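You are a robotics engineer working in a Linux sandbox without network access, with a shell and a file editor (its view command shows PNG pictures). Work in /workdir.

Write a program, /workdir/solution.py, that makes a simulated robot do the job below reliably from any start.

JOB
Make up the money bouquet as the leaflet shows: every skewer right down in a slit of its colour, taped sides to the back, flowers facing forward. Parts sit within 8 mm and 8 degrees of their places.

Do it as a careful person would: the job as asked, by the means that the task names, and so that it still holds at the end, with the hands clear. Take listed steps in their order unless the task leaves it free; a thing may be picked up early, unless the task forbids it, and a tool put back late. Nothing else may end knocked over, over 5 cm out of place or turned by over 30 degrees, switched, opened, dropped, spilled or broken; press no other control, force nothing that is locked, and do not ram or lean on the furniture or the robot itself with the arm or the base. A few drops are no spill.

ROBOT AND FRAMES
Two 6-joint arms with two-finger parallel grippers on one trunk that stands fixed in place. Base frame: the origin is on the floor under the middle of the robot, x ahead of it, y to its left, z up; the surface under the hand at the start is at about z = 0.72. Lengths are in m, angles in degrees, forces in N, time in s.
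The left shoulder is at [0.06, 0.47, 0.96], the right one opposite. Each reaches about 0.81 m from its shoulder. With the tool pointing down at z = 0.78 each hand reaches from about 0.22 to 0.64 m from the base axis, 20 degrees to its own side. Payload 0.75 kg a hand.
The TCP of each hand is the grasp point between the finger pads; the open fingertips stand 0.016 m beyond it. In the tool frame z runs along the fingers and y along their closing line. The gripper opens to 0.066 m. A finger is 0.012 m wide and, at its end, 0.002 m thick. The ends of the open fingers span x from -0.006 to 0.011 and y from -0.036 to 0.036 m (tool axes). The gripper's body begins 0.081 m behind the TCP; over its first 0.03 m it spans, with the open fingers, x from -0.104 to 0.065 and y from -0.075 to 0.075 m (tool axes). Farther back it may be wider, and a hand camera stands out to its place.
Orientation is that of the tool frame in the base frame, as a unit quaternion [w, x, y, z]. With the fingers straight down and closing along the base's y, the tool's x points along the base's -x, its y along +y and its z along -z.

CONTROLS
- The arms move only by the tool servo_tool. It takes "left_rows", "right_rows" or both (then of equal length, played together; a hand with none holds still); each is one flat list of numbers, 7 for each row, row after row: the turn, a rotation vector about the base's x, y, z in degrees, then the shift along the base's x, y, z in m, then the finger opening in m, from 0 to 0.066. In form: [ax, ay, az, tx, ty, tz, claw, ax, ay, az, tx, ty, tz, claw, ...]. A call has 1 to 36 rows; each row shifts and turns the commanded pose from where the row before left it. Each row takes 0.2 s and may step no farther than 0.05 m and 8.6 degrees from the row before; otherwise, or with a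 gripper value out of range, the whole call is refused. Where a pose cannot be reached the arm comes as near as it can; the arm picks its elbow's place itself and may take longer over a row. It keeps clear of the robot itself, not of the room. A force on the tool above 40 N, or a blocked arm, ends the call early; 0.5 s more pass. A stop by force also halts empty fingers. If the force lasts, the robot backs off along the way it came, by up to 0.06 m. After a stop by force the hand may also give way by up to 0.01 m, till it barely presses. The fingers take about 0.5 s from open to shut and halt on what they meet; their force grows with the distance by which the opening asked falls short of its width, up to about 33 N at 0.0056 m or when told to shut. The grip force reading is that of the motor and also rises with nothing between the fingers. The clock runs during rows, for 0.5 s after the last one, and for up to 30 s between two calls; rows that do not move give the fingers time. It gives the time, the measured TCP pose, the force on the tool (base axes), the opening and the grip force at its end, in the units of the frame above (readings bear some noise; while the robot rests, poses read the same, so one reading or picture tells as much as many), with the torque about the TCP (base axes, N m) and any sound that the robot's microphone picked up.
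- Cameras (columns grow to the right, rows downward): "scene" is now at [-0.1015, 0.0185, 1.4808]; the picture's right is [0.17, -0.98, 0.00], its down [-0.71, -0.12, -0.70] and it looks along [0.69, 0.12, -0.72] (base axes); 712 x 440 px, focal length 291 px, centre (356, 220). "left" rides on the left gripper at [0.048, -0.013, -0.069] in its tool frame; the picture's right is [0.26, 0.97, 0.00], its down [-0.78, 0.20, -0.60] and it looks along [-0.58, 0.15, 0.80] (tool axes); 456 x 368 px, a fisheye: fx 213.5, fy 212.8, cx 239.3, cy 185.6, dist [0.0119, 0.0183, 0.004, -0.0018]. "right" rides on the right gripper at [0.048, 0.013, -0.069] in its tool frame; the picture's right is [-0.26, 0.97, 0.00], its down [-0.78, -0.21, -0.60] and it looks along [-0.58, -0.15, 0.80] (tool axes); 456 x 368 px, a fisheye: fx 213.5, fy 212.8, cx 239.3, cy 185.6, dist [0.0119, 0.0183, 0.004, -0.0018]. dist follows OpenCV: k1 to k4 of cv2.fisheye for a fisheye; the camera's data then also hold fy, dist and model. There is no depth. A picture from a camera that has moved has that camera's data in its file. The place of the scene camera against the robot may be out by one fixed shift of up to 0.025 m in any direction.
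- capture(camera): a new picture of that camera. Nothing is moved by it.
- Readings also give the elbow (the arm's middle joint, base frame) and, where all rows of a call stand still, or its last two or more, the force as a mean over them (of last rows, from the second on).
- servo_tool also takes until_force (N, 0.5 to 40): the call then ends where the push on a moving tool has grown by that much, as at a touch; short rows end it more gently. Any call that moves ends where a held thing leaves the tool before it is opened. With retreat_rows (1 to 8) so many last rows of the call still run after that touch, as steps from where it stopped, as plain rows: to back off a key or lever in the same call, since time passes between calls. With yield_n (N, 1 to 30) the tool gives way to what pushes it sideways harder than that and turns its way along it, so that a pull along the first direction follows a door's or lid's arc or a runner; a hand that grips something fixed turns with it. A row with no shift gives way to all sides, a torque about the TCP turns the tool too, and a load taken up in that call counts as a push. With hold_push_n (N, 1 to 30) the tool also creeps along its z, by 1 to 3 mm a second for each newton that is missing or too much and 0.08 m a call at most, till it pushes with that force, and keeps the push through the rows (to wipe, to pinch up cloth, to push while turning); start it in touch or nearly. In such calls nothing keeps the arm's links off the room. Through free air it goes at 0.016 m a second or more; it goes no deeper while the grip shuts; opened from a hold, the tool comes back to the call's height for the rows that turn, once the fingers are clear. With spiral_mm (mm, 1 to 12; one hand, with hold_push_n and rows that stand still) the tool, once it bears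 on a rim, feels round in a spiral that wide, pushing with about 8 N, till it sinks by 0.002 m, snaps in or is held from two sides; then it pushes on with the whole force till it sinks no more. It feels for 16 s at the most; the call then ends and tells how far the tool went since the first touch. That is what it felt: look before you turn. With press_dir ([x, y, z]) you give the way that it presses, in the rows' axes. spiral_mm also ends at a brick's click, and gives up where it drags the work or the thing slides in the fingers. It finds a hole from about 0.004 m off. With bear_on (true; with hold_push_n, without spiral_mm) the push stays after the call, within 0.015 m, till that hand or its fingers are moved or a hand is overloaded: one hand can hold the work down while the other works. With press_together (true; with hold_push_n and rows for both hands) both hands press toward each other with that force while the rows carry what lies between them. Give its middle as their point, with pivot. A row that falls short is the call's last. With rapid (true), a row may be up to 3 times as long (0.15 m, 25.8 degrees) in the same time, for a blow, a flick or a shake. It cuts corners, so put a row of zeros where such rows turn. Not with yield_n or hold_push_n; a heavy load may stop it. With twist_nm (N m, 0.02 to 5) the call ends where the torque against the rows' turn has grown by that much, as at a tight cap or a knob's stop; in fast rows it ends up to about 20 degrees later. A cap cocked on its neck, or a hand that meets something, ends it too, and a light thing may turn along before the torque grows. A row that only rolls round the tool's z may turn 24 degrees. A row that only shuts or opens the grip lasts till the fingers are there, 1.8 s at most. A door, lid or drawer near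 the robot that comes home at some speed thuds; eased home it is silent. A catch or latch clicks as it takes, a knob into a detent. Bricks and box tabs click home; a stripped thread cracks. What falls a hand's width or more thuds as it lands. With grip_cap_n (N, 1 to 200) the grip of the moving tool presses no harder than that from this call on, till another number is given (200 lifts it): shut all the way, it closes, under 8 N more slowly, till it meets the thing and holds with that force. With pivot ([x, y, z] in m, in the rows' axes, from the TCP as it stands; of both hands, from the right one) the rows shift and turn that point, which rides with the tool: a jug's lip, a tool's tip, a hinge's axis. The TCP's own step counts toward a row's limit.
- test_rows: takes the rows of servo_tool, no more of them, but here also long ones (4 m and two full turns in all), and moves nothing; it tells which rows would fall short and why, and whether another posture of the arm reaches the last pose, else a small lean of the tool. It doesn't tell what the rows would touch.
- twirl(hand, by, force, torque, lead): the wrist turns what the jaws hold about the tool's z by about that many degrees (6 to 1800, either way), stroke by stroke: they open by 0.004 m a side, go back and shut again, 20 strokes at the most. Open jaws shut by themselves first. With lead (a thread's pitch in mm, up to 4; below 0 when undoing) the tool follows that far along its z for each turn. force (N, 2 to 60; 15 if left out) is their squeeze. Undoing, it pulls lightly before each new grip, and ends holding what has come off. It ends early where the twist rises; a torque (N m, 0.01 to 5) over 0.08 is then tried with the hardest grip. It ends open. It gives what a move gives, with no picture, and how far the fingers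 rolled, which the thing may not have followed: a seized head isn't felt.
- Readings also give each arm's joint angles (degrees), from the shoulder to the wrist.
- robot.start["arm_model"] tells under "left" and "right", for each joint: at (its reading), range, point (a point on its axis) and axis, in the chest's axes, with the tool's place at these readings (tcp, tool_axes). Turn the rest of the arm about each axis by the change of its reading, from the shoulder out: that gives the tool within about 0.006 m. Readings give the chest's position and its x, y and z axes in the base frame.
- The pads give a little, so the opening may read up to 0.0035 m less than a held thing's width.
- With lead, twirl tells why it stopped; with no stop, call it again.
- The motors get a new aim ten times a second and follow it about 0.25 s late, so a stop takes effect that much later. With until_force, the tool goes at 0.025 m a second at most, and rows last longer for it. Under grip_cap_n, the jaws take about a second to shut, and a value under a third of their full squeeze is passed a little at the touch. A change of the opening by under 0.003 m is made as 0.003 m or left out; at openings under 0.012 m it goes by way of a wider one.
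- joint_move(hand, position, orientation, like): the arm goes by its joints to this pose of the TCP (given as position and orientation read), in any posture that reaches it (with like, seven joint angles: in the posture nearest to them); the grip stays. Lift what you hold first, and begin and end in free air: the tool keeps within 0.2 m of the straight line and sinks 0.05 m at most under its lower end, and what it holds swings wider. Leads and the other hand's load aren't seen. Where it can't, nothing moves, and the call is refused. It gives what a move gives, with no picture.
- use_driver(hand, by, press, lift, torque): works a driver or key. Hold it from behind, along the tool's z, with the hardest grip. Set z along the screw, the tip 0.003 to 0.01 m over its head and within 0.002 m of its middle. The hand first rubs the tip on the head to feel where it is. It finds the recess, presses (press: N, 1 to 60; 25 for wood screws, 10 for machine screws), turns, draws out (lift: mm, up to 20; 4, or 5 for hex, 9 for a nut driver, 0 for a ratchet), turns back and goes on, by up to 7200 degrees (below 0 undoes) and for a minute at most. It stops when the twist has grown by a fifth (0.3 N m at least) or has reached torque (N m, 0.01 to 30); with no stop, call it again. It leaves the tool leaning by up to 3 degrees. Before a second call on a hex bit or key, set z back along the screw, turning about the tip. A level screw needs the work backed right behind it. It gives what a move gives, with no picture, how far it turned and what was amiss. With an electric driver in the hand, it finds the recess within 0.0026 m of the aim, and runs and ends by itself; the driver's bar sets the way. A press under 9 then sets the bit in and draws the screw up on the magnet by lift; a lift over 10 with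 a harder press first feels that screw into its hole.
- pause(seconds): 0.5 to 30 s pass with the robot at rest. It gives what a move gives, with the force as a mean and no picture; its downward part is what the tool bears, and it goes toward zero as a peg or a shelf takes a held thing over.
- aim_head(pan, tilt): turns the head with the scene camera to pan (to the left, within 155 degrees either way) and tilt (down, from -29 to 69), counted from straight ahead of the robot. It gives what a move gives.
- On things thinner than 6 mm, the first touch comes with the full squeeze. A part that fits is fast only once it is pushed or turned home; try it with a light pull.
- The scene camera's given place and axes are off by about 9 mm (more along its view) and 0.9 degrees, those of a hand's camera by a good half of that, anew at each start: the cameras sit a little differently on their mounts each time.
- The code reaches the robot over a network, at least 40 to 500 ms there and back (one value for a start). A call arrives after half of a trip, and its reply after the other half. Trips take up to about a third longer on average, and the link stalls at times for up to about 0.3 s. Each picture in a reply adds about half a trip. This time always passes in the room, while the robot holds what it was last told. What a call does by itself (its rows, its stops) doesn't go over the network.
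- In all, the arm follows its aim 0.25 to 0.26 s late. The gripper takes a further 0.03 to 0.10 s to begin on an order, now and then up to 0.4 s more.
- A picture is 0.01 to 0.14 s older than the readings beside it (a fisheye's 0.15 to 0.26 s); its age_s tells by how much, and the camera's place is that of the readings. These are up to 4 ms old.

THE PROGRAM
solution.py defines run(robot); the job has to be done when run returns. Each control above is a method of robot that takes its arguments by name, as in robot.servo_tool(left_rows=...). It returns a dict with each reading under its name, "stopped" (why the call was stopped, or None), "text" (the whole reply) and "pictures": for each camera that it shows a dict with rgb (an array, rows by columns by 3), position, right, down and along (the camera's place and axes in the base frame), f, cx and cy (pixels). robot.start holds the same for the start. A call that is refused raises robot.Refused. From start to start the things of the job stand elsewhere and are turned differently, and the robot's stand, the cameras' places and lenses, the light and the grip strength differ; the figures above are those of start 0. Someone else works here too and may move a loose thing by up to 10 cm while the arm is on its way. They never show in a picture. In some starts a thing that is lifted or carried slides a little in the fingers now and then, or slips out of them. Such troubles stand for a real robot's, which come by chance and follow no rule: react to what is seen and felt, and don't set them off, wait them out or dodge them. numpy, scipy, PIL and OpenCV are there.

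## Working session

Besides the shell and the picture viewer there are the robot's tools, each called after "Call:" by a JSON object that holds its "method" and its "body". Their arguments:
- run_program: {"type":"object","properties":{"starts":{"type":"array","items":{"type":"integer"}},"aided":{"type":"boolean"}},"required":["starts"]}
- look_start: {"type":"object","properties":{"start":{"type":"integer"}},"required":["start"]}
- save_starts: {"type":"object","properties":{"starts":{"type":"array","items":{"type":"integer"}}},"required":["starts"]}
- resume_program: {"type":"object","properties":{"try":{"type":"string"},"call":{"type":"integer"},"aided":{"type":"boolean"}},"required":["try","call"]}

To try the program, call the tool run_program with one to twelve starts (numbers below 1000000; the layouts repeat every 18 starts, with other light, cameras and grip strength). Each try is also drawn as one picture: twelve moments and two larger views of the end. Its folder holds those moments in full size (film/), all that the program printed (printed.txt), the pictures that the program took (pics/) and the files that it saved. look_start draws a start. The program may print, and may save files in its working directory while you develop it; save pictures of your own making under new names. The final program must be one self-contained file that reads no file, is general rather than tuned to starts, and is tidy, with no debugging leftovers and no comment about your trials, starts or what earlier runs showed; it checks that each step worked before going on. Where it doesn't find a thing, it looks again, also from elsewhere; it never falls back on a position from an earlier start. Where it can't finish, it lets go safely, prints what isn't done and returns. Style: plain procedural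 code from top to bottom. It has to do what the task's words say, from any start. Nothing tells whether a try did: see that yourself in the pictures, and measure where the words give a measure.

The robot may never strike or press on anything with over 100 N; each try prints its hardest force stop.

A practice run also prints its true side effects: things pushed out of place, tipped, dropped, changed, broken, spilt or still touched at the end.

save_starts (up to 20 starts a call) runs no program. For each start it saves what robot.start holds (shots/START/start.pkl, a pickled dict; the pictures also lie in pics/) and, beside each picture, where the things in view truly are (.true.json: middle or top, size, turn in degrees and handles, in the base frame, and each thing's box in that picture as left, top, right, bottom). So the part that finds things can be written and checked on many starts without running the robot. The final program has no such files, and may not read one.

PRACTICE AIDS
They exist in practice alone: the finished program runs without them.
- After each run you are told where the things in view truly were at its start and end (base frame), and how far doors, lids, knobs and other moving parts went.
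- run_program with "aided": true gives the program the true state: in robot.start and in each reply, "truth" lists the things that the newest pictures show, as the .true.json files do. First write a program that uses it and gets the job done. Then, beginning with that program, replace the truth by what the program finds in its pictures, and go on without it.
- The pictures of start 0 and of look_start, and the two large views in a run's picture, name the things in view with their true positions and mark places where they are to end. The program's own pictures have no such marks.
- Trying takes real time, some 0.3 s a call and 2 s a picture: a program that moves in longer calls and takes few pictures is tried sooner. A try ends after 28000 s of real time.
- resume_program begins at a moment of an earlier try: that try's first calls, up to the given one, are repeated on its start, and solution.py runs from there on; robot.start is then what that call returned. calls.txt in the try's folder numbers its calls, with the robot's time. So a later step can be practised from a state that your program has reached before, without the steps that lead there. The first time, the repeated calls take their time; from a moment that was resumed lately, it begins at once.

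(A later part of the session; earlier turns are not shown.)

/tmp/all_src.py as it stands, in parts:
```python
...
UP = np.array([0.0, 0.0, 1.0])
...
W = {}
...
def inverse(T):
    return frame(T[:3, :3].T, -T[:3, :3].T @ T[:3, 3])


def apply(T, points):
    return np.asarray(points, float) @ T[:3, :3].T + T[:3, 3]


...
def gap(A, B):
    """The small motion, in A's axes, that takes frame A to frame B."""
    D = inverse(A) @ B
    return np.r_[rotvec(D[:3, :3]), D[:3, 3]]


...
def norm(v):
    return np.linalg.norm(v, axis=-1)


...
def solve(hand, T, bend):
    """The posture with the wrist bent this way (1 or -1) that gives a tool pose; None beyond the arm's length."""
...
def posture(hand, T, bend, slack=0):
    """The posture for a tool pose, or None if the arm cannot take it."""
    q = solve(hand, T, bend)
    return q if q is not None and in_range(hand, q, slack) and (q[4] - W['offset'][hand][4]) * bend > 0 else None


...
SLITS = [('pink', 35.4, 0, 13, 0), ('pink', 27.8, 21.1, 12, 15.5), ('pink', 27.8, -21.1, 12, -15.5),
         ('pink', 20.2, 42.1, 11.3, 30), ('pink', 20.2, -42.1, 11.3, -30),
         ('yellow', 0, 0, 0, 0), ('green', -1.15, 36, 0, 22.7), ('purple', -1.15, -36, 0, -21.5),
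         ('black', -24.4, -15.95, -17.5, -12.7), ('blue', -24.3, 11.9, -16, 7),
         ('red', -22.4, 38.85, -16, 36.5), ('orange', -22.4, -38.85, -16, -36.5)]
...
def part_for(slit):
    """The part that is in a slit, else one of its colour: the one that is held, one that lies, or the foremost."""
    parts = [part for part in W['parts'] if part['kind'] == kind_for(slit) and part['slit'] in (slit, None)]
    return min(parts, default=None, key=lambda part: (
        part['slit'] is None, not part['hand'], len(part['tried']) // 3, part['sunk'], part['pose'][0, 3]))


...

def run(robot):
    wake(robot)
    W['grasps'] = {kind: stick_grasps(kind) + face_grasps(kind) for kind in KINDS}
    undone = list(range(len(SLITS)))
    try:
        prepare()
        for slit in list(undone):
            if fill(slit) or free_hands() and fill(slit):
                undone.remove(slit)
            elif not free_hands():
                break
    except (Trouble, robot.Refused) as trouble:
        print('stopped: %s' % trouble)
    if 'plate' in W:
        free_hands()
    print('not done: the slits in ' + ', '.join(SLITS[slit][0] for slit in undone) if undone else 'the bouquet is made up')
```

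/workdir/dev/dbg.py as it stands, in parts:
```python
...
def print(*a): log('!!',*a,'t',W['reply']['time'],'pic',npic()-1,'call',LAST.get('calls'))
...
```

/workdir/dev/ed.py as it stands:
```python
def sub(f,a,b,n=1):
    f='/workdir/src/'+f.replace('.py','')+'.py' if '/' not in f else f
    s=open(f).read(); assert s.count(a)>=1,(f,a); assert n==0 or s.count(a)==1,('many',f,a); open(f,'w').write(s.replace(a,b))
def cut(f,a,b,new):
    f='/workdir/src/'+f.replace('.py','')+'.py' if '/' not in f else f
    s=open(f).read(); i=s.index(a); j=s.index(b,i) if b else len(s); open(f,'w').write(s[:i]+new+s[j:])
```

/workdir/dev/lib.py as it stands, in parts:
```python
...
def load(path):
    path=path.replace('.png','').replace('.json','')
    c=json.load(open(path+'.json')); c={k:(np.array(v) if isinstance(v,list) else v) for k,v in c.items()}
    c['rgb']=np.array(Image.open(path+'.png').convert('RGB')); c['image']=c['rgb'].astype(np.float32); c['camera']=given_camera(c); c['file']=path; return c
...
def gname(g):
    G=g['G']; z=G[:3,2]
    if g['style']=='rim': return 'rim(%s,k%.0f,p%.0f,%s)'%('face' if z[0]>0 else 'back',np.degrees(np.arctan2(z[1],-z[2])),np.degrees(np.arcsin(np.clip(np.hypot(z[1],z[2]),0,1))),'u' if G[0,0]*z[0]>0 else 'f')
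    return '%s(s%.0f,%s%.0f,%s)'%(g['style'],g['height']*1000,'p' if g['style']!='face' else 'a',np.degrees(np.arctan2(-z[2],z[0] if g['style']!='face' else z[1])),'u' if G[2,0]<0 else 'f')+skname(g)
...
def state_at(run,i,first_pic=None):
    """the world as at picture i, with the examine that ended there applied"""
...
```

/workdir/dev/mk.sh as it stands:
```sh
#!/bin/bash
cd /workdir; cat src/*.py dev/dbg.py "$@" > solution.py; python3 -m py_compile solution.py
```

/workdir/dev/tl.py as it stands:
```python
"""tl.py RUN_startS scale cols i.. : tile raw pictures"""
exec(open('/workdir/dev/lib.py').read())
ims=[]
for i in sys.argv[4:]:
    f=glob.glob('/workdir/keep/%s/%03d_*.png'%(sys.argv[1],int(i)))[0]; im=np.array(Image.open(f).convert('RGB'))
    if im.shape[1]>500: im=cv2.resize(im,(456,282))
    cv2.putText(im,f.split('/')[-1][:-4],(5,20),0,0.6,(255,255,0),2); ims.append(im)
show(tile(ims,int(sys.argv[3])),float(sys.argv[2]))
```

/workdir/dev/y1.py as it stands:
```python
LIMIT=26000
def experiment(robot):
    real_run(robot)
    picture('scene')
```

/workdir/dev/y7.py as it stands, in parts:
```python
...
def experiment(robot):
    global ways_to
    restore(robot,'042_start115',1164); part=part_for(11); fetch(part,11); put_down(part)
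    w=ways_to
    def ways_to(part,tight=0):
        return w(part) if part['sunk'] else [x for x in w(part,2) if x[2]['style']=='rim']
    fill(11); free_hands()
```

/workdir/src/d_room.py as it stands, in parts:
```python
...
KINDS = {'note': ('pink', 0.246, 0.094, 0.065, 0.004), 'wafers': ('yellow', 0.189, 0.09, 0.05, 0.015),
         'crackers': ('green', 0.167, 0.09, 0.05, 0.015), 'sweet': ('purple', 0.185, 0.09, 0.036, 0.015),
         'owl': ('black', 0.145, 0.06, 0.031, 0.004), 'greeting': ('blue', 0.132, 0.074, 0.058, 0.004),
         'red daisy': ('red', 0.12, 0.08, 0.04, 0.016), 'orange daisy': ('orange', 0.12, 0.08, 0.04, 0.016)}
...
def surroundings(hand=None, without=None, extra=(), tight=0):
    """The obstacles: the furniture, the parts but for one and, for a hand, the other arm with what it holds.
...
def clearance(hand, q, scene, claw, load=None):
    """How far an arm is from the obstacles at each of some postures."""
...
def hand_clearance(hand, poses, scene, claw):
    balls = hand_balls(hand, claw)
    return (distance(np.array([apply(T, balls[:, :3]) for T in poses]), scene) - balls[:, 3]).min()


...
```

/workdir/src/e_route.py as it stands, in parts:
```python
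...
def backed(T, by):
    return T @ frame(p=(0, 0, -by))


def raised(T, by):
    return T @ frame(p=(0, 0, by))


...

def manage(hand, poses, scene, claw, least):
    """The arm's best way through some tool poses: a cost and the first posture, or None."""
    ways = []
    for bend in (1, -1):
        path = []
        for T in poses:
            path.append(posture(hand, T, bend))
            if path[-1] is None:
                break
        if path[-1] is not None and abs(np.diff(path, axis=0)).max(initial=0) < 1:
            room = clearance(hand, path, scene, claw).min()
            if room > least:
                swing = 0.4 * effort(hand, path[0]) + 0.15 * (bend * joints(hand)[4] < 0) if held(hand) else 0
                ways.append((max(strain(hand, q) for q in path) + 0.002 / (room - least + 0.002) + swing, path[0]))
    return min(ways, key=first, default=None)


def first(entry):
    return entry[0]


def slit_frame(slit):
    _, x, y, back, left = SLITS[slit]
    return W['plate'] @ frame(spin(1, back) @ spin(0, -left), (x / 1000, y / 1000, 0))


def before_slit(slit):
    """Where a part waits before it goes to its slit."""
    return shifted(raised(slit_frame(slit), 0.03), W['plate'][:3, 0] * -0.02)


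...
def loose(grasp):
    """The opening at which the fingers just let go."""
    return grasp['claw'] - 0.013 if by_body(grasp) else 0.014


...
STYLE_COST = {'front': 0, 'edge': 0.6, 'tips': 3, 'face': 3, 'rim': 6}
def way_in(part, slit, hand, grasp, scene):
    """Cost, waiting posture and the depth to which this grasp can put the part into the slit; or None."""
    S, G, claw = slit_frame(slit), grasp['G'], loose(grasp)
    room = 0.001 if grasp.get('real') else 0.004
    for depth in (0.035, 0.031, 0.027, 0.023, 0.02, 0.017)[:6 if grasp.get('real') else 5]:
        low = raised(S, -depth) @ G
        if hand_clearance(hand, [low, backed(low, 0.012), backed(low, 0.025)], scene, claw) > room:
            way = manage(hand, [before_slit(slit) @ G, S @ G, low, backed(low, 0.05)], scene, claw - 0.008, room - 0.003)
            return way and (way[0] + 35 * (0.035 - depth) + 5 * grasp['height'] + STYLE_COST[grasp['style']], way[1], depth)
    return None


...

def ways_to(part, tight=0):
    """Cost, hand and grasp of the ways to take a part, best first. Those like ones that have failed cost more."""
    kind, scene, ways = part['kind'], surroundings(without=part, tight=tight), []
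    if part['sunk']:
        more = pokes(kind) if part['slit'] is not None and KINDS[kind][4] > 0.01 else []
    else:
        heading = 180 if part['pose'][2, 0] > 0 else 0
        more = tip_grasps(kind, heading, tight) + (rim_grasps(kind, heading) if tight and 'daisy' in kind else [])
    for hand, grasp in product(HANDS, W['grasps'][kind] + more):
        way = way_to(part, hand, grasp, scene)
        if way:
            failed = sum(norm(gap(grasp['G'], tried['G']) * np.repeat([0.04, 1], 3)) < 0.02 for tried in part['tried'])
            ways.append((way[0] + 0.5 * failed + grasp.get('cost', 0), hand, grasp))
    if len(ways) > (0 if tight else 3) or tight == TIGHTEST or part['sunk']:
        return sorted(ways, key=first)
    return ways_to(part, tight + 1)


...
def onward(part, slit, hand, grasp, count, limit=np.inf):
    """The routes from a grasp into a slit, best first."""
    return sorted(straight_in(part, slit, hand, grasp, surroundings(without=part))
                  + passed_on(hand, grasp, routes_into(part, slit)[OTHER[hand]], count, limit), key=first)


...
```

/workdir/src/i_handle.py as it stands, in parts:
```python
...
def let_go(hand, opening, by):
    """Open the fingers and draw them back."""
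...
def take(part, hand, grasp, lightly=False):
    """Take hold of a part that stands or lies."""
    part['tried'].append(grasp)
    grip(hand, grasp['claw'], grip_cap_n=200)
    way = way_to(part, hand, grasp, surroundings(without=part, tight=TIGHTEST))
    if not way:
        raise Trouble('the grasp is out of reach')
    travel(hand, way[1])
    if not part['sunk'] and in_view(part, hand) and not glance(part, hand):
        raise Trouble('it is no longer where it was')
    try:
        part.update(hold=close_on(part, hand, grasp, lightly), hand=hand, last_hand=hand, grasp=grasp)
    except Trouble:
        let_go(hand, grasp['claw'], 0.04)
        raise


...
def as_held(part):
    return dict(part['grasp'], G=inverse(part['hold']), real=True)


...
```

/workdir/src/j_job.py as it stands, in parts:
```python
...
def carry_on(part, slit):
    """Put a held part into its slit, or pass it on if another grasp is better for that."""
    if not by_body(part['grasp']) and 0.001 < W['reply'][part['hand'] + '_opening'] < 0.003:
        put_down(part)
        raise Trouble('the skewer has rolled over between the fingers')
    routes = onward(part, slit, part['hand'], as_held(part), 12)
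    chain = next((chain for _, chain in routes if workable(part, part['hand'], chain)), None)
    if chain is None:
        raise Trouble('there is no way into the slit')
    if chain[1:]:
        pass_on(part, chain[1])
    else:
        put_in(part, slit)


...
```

```bash
cd /workdir && cat > dev/e16.py <<'E'
exec(open('/workdir/dev/lib.py').read())
for f in sorted(glob.glob('runs/0[34]*/rec.pkl')):
    s=int(f.split('start')[1].split('/')[0])
    if int(f[5:8])<36 or int(f[5:8])>42: continue
    try: REC,w=pickle.load(open(f,'rb'))
    except Exception: continue
    C=[r for r in REC if r[0]=='check']
    if not C: continue
    w=C[0][2]; P=inverse(w['plate']); D=[p for k in ('red daisy','orange daisy') for p in w['parts'] if p['kind']==k]
    if len(D)<2: print(f[5:-8],s%18,'only',[p['kind'] for p in D]); continue
    a,b=[apply(P@p['pose'],np.outer(np.linspace(0,0.12,25),UP)) for p in D]
    d=cdist(a[:,:2],b[:,:2]); i,j=np.unravel_index(d.argmin(),d.shape)
    if d.min()<0.03: print(f[5:-8],s%18,'gap %.0f'%(d.min()*1000),'s',i*5,j*5,'z',a[i,2].round(4),b[j,2].round(4),'red',(a[[0,20]].ravel()*1000).round(),'%.1f'%D[0]['pose'][2,0],'orange',(b[[0,20]].ravel()*1000).round(),'%.1f'%D[1]['pose'][2,0])
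E
OPENBLAS_NUM_THREADS=1 python3 dev/e16.py; for r in 042_start116 040_start80 039_start62; do echo $r; awk '/CHECK.*slit 10/{f=1} f' runs/$r/log.txt | grep -E "PICK|!!|STOP|SLIT| add " | cut -c1-130 | head -12; done
```

```text
036_start36 0 gap 22 s 120 80 z -0.0653 -0.0638 red [-224. -230.  -65. -187. -138.  -65.] 1.0 orange [-110. -166.  -64. -176.  -91.  -64.] 1.0
037_start31 13 only []
037_start34 16 only []
037_start42 6 only []
037_start43 7 only []
037_start44 8 only []
037_start45 9 only []
037_start46 10 only []
037_start47 11 only []
037_start48 12 only []
037_start49 13 only []
037_start50 14 only []
037_start51 15 only []
038_start54 0 gap 3 s 45 0 z -0.0654 -0.0652 red [-226. -229.  -65. -188. -137.  -65.] 1.0 orange [-207. -189.  -65. -169.  -97.  -65.] -1.0
039_start62 8 gap 1 s 50 60 z -0.0651 -0.0634 red [ -95. -153.  -73. -171.  -89.  -57.] 1.0 orange [-190. -142.  -63.  -96. -109.  -63.] 1.0
039_start65 11 gap 20 s 120 0 z -0.0651 -0.0639 red [-182. -183.  -66. -195.  -84.  -65.] 1.0 orange [-182.  -52.  -64. -125.   30.  -64.] 1.0
040_start80 8 gap 1 s 55 60 z -0.0666 -0.0641 red [ -93. -156.  -72. -169.  -92.  -62.] 1.0 orange [-192. -141.  -64.  -97. -109.  -64.] 1.0
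042_start116 8 gap 2 s 50 60 z -0.0655 -0.0631 red [ -98. -153.  -72. -174.  -89.  -59.] 1.0 orange [-191. -142.  -63.  -97. -109.  -63.] 1.0
042_start116
 PICK red daisy ('right', 6.1, 'tips(s15,p170,f<0,0>) > face(s100,a120,f)')
!! red slit: the hand met something t 2232.7 pic 158 call 1128
 PICK red daisy ('right', 6.2, 'tips(s15,p170,u<0,0>) > face(s100,a120,f)')
SLIT 10 done
 PICK orange daisy ('left', 5.9, 'edge(s48,p-180,u) > face(s100,a75,u)')
SLIT 11 done
!! the bouquet is made up t 2643.7 pic 186 call 1324
040_start80
 PICK red daisy ('right', 6.1, 'tips(s15,p170,f<0,0>) > face(s100,a120,f)')
STOPPED 2046.6 servo_tool stopped in row 1 (right hand): the force on the tool passed its limit at 54 N (the readings are from aft
039_start62
```

```bash
cd /workdir && python3 - <<'E'
exec(open('dev/ed.py').read())
sub('j_job','def run(robot):','''def slits_in_order():
    """The slits in the leaflet's order. Its last step has both daisies: one that lies across the other goes first."""
    order = list(range(len(SLITS)))
    daisies = [part_for(slit) for slit in order[-2:]]
    if all(daisies):
        a, b = [apply(part['pose'], np.outer(np.linspace(0, KINDS[part['kind']][1], 25), UP)) for part in daisies]
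        apart = cdist(a[:, :2], b[:, :2])
        i, j = np.unravel_index(apart.argmin(), apart.shape)
        if apart[i, j] < 0.01 and b[j, 2] > a[i, 2]:
            order[-2:] = order[-1], order[-2]
    return order


def run(robot):''')
sub('j_job',"for slit in list(undone):","for slit in slits_in_order():")
E
cat > dev/e17.py <<'E'
exec(open('/workdir/dev/lib.py').read())
for run,i,j,slit in (('042_start117',145,144,9),('042_start117',155,151,9),('042_start117',163,161,9),('042_start115',95,94,5),('040_start81',140,139,9),('040_start88',110,109,7)):
    part=state_at(run,i,j); hand=part['hand']; scene=surroundings(without=part); S=slit_frame(slit)
    print(run,slit,hand,gname(part['grasp']),'slip',np.degrees(gap(inverse(part['grasp']['G']),part['hold'])[:3]),gap(inverse(part['grasp']['G']),part['hold'])[3:]*1000,'off',np.degrees(W['offset'][hand]))
    for g in (part['grasp'],as_held(part)):
        G=g['G']; claw=loose(g); w=way_in(part,slit,hand,g,scene)
        hc=[hand_clearance(hand,[l,backed(l,0.012),backed(l,0.025)],scene,claw)*1000 for l in (raised(S,-d)@G for d in (0.035,0.027,0.017))]
        low=raised(S,-0.035)@G; out=''
        for bend in (1,-1):
            q=[solve(hand,T,bend) for T in (before_slit(slit)@G,S@G,low,backed(low,0.05))]
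            if any(x is None for x in q): out+=' far'; continue
            m=np.degrees(np.array(q)-W['offset'][hand])
            if abs(m[:,[3,5]]).max()<175: out+=' | q2 %s q5 %s q4 %s cl %s'%(m[:,1].round(),m[:,4].round(),m[:,3].round(),(clearance(hand,np.array(q),scene,claw-0.008)*1000).round())
        print('   ',w and round(w[0],2),np.round(hc),out.replace('. ',' ').replace('.]',']'))
E
OPENBLAS_NUM_THREADS=1 python3 dev/e17.py
```

```text
042_start117 9 left front(s54,p30,u) slip [-3.42  0.46  0.09] [-0.92 -0.81  2.63] off [ 1.49 -0.1   0.07 -4.34  0.07 -0.13]
    1.1 [-6. -1.  9.]  | q2 [33 39 45 42] q5 [67 66 66 69] q4 [ -95  -99 -101  -95] cl [ 33  17  -6 -30] | q2 [33 39 45 42] q5 [-68 -66 -66 -69] q4 [85 81 79 85] cl [ 33  17  -6 -30]
    None [-6. -1.  6.]  | q2 [35 41 47 43] q5 [69 67 67 70] q4 [-93 -97 -99 -93] cl [ 30  15  -7 -40] | q2 [35 41 47 43] q5 [-69 -67 -67 -71] q4 [87 83 81 87] cl [ 30  15  -7 -40]
042_start117 9 left front(s60,p30,u) slip [-0.96  1.04  0.  ] [-2.89 -1.42  4.43] off [ 1.49 -0.1   0.07 -4.34  0.07 -0.13]
    0.9 [-3.  4. 10.]  | q2 [32 38 44 41] q5 [67 66 66 69] q4 [ -94  -98 -101  -95] cl [ 35  18  -2 -16] | q2 [32 38 44 41] q5 [-68 -66 -66 -70] q4 [86 82 79 85] cl [ 35  18  -2 -16]
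    None [-7. -1.  9.]  | q2 [34 40 46 42] q5 [69 67 67 71] q4 [ -95  -99 -101  -95] cl [ 33  15  -6 -40] | q2 [34 40 46 42] q5 [-69 -67 -67 -71] q4 [85 81 79 85] cl [ 33  15  -6 -40]
042_start117 9 left front(s60,p30,u) slip [-3.14  0.82 -0.  ] [-0.18 -2.61  5.9 ] off [ 1.49 -0.1   0.07 -4.34  0.07 -0.13]
    0.9 [-3.  4. 10.]  | q2 [32 38 44 41] q5 [67 66 66 69] q4 [ -94  -98 -101  -95] cl [ 35  18  -2 -16] | q2 [32 38 44 41] q5 [-68 -66 -66 -70] q4 [86 82 79 85] cl [ 35  18  -2 -16]
    None [-5. -1.  8.]  | q2 [34 40 46 43] q5 [69 67 67 71] q4 [-93 -97 -99 -93] cl [ 33  18  -8 -42] | q2 [34 40 46 43] q5 [-69 -68 -68 -71] q4 [87 83 81 87] cl [ 33  18  -8 -42]
042_start115 5 left front(s70,p15,u) slip [0.38 3.33 0.01] [-3.67  1.21  2.5 ] off [ 1.43  0.43 -1.04 -3.79  0.28 -1.03]
    1.22 [ 5. 13. 23.]  | q2 [57 63 67 60] q5 [59 57 57 61] q4 [-82 -82 -84 -85] cl [50 30  6 25] | q2 [57 63 67 60] q5 [-59 -58 -58 -61] q4 [98 98 96 95] cl [50 30  6 25]
    None [-1.  7. 17.]  | q2 [58 64 69 62] q5 [60 58 59 63] q4 [-86 -87 -88 -89] cl [50 28 -0 19] | q2 [58 64 69 62] q5 [-61 -59 -59 -63] q4 [94 93 92 91] cl [50 28 -0 19]
040_start81 9 left front(s54,p30,u) slip [ 0.01  0.11 -0.  ] [ 0.81 -0.02  1.86] off [ 1.32  0.37 -0.22 -4.17  0.11 -0.14]
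    1.12 [-6. -1.  9.]  | q2 [33 39 45 42] q5 [67 66 66 69] q4 [ -95  -99 -101  -96] cl [ 33  17  -6 -30] | q2 [33 39 45 42] q5 [-68 -66 -66 -69] q4 [85 81 79 84] cl [ 33  17  -6 -30]
    None [-5. -2.  7.]  | q2 [34 40 46 42] q5 [68 66 66 69] q4 [ -95  -99 -101  -96] cl [ 33  18  -6 -38] | q2 [34 40 46 42] q5 [-68 -66 -66 -70] q4 [85 81 79 84] cl [ 33  18  -6 -38]
040_start88 7 left front(s70,p15,u) slip [-1.03 -0.96  0.01] [ 0.06 -0.02  0.14] off [-1.41 -0.76  0.36  1.93  1.12 -1.63]
    1.7 [-5.  0.  8.]  | q2 [65 67 68 63] q5 [71 68 67 71] q4 [-83 -85 -87 -86] cl [37 20 -5 15] | q2 [65 67 68 63] q5 [-73 -71 -69 -73] q4 [97 95 93 94] cl [37 20 -5 15]
    None [-6. -0.  8.]  | q2 [66 68 69 64] q5 [71 69 68 71] q4 [-81 -83 -86 -84] cl [38 20 -5 15] | q2 [66 68 69 64] q5 [-74 -71 -70 -74] q4 [99 97 94 96] cl [38 20 -5 15]
```

```bash
cd /workdir && python3 - <<'E'
exec(open('dev/ed.py').read())
sub('e_route',"""            return way and (way[0] + 35""","""            if way or not grasp.get('real'):
                return way and (way[0] + 35""")
E
OPENBLAS_NUM_THREADS=1 python3 dev/e17.py | cut -c1-30; sed -n '/^def way_in/,/^def run_up/p' src/e_route.py; cat dev/bad.py | head -20; cat runs/041_start*/printed.txt | sed 's/^[a-z]* slit: //' | sort | uniq -c | sort -rn | head
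```

```text
042_start117 9 left front(s54,
    1.1 [-6. -1.  9.]  | q2 [3
    1.11 [-6. -1.  6.]  | q2 [
042_start117 9 left front(s60,
    0.9 [-3.  4. 10.]  | q2 [3
    1.1 [-7. -1.  9.]  | q2 [3
042_start117 9 left front(s60,
    0.9 [-3.  4. 10.]  | q2 [3
    1.2 [-5. -1.  8.]  | q2 [3
042_start115 5 left front(s70,
    1.22 [ 5. 13. 23.]  | q2 [
    1.41 [-1.  7. 17.]  | q2 [
040_start81 9 left front(s54,p
    1.12 [-6. -1.  9.]  | q2 [
    1.11 [-5. -2.  7.]  | q2 [
040_start88 7 left front(s70,p
    1.7 [-5.  0.  8.]  | q2 [6
    None [-6. -0.  8.]  | q2 [
def way_in(part, slit, hand, grasp, scene):
    """Cost, waiting posture and the depth to which this grasp can put the part into the slit; or None."""
    S, G, claw = slit_frame(slit), grasp['G'], loose(grasp)
    room = 0.001 if grasp.get('real') else 0.004
    for depth in (0.035, 0.031, 0.027, 0.023, 0.02, 0.017)[:6 if grasp.get('real') else 5]:
        low = raised(S, -depth) @ G
        if hand_clearance(hand, [low, backed(low, 0.012), backed(low, 0.025)], scene, claw) > room:
            way = manage(hand, [before_slit(slit) @ G, S @ G, low, backed(low, 0.05)], scene, claw - 0.008, room - 0.003)
            if way or not grasp.get('real'):
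                return way and (way[0] + 35 * (0.035 - depth) + 5 * grasp['height'] + STYLE_COST[grasp['style']], way[1], depth)
    return None


def run_up(grasp):
"""bad.py RUN [width]: only the slits with something unusual"""
import sys,subprocess,re
out=subprocess.run(['python3','/workdir/dev/sum.py',sys.argv[1],'0','11',sys.argv[2] if len(sys.argv)>2 else '420'],capture_output=True,text=True).stdout
for l in out.splitlines():
    if l.startswith('==') or re.search(r'!\[(?!! the bouquet)|STOP|E-|M-|PRESS|SND|time|Trace| x',l): print(l)
     27 there is no way to pick it up
     10 the bouquet is made up
      9 the slit is out of reach
      9 the fingers closed on nothing
      3 it is not where it was
      2 not done: the slits in orange
      2 it has moved in the fingers
      1 it is no longer where it was
      1 it is no longer in the hand
```

```bash
cd /workdir && python3 - <<'E'
exec(open('dev/ed.py').read())
sub('e_route',"def manage(hand, poses, scene, claw, least):","def manage(hand, poses, scene, claw, least, slack=0):")
sub('e_route',"path.append(posture(hand, T, bend))","path.append(posture(hand, T, bend, slack))")
cut('e_route',"    S, G, claw = slit_frame(slit), grasp['G'], loose(grasp)","def run_up",'''    S, G, claw, real = slit_frame(slit), grasp['G'], loose(grasp), grasp.get('real')
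    room, slack = (0.001, 0.02) if real else (0.004, 0)
    for depth in (0.035, 0.031, 0.027, 0.023, 0.02, 0.017)[:6 if real else 5]:
        low = raised(S, -depth) @ G
        if hand_clearance(hand, [low, backed(low, 0.012), backed(low, 0.025)], scene, claw) > room:
            way = manage(hand, [before_slit(slit) @ G, S @ G, low, backed(low, 0.05)], scene, claw - 0.008, room - 0.003, slack)
            if way or not real:
                return way and (way[0] + 35 * (0.035 - depth) + 5 * grasp['height'] + STYLE_COST[grasp['style']], way[1], depth)
    return None


''')
E
OPENBLAS_NUM_THREADS=1 python3 dev/e17.py | cut -c1-30 | tail -3; cat runs/041_start111/printed.txt; ls keep/041_start111 | grep png | tail -62 | sed 's/_\(.\).*/\1/' | tr '\n' ' '; awk '/CHECK.*slit 10/{f=1} f' runs/042_start111/log.txt | head -5 | cut -c1-170
```

```text
040_start88 7 left front(s70,p
    1.7 [-5.  0.  8.]  | q2 [6
    1.68 [-6. -0.  8.]  | q2 [
red slit: it is no longer where it was
red slit: it is not where it was
red slit: it has moved in the fingers
red slit: the fingers closed on nothing
red slit: the fingers closed on nothing
red slit: the fingers closed on nothing
red slit: the fingers closed on nothing
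red slit: the fingers closed on nothing
the bouquet is made up
442l 446r 451l 455l 480r 486l 489l 509r 515r 532r 538l 542r 545l 560r 563l 586r 591l 596l 618l 621r 625l 628r 647l 651l 654l 673l 676r 695r 699l 703r 704l 721r 726r 730r 750r 754l 773r 776r 790r 796l 802r 803l 827r 833r 839r 859l 863l 881l 884r 891r 894r 897r 902l 903r 906r 928l 933r 937r 954r 959l 983r 986r CHECK 1077 slit 10 t 2231.2 real 2168 cpu 148 pic 148
  examine r True pic 148-149 rot [-0.2 -0. ] tip [ 0.6  0.6 -1.5] sd 0.4 0.7 33 true-est [ 3.2 -3.9  2.1] tilt 90/90 yaw 32
 PICK red daisy ('right', 5.0, 'edge(s28,p-140,f) > face(s100,a120,f)')
  glance r True pic 150 rot [-0. -0.] tip [ 0.1 -0.2  0.5] sd 1.5 0.7 3 true-est [ 2.8 -3.6  2. ] tilt 90/90 yaw 32
  home r [-0.4 -2.7 -1.5]
```

```bash
cd /workdir && ls keep/041_start111 | grep png | sort -n | awk -F_ '$1>1050' | sed 's/_\(.\).*/\1/' | tr '\n' ' '
```

```text
1068l 1073l 1079l 1083l 1095l 1101l 1122r 1125r 1129r 1134r 1155r 1160l 1165l 1168l 1171l 1176r 1177l 1180l 1204r 1208r 1211r 1216r 1218r 1223r 1228r 1232r 1235r 1238r 1241r 1244r 1247r 1250r 1252r 1257r 1262r 1274r 1277l 1281l 1287l 1288r 1293l 1296l 1300l 1301r 1302l 1306l 1310r 1314l 1335r 1339r 1342r 1361r 1365l 1368l 1387r 1391l 1396l 1413r 1418l 1422l 1438r 1442l 1446l 1464r 1469l 1472l 1496r 1499r 1502r 1505r 1508r 1513r 1515r 1520r 1523r 1540r 1543l 1562r 1565r 1569r 1572r 1581r 1586r 1600l 1605r 1611r 1620l 1631l 1634r 1638r 1642r 1645r 1661r 1665l 1668l 1674l 1678r 1679l 1692r 1693l 1696l 1711r 1732r 1750r 
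```

```bash
cd /workdir && python3 dev/tl.py 041_start111 0.8 4 1274 1277 1306 1335 1361 1365 1387 1469
```

```text
(no output)
```

View /workdir/pics/z.png

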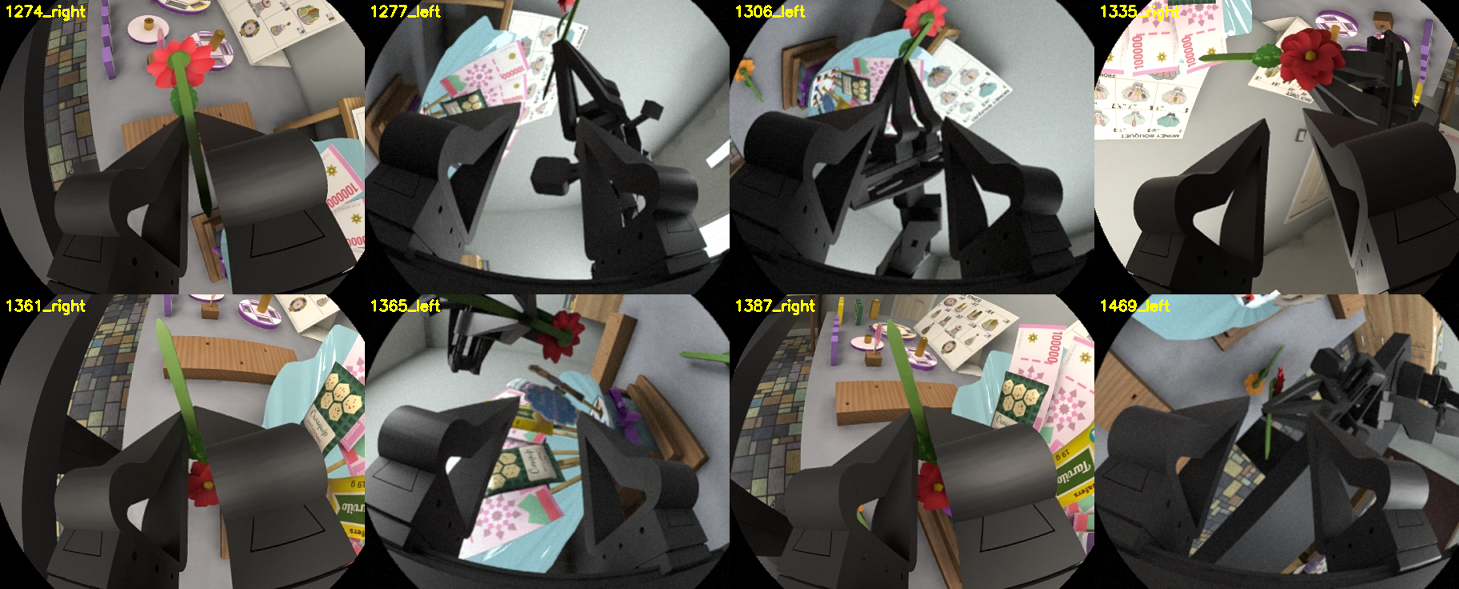

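```bash
cd /workdir && python3 - <<'E'
exec(open('dev/ed.py').read())
sub('e_route',"""            failed = sum(norm(gap(grasp['G'], tried['G']) * np.repeat([0.04, 1], 3)) < 0.02 for tried in part['tried'])
            ways.append((way[0] + 0.5 * failed + grasp.get('cost', 0), hand, grasp))""","""            ways.append((way[0] + mistrust(part, grasp) + grasp.get('cost', 0), hand, grasp))""")
sub('e_route','''def ways_to(part, tight=0):
    """Cost, hand and grasp of the ways to take a part, best first. Those like ones that have failed cost more."""''','''def mistrust(part, grasp):
    """The extra cost of a grasp that is like ones that have been tried on this part before."""
    return 0.5 * sum(norm(gap(grasp['G'], tried['G']) * np.repeat([0.04, 1], 3)) < 0.02 for tried in part['tried'])


def ways_to(part, tight=0):
    """Cost, hand and grasp of the ways to take a part, best first."""''')
sub('i_handle',"""    except Trouble:
        let_go(taker, takes['claw'], 0.06)""","""    except Trouble:
        part['tried'].append(takes)
        let_go(taker, takes['claw'], 0.06)""")
sub('j_job',"""    routes = onward(part, slit, part['hand'], as_held(part), 12)
""","""    routes = sorted(onward(part, slit, part['hand'], as_held(part), 12),
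                    key=lambda route: route[0] + sum(mistrust(part, grasp) for grasp in route[1][1:2]))
""")
E
mkdir -p bak/056 && cp -r src bak/056/ && bash dev/mk.sh dev/y1.py
```

```text
(no output)
```

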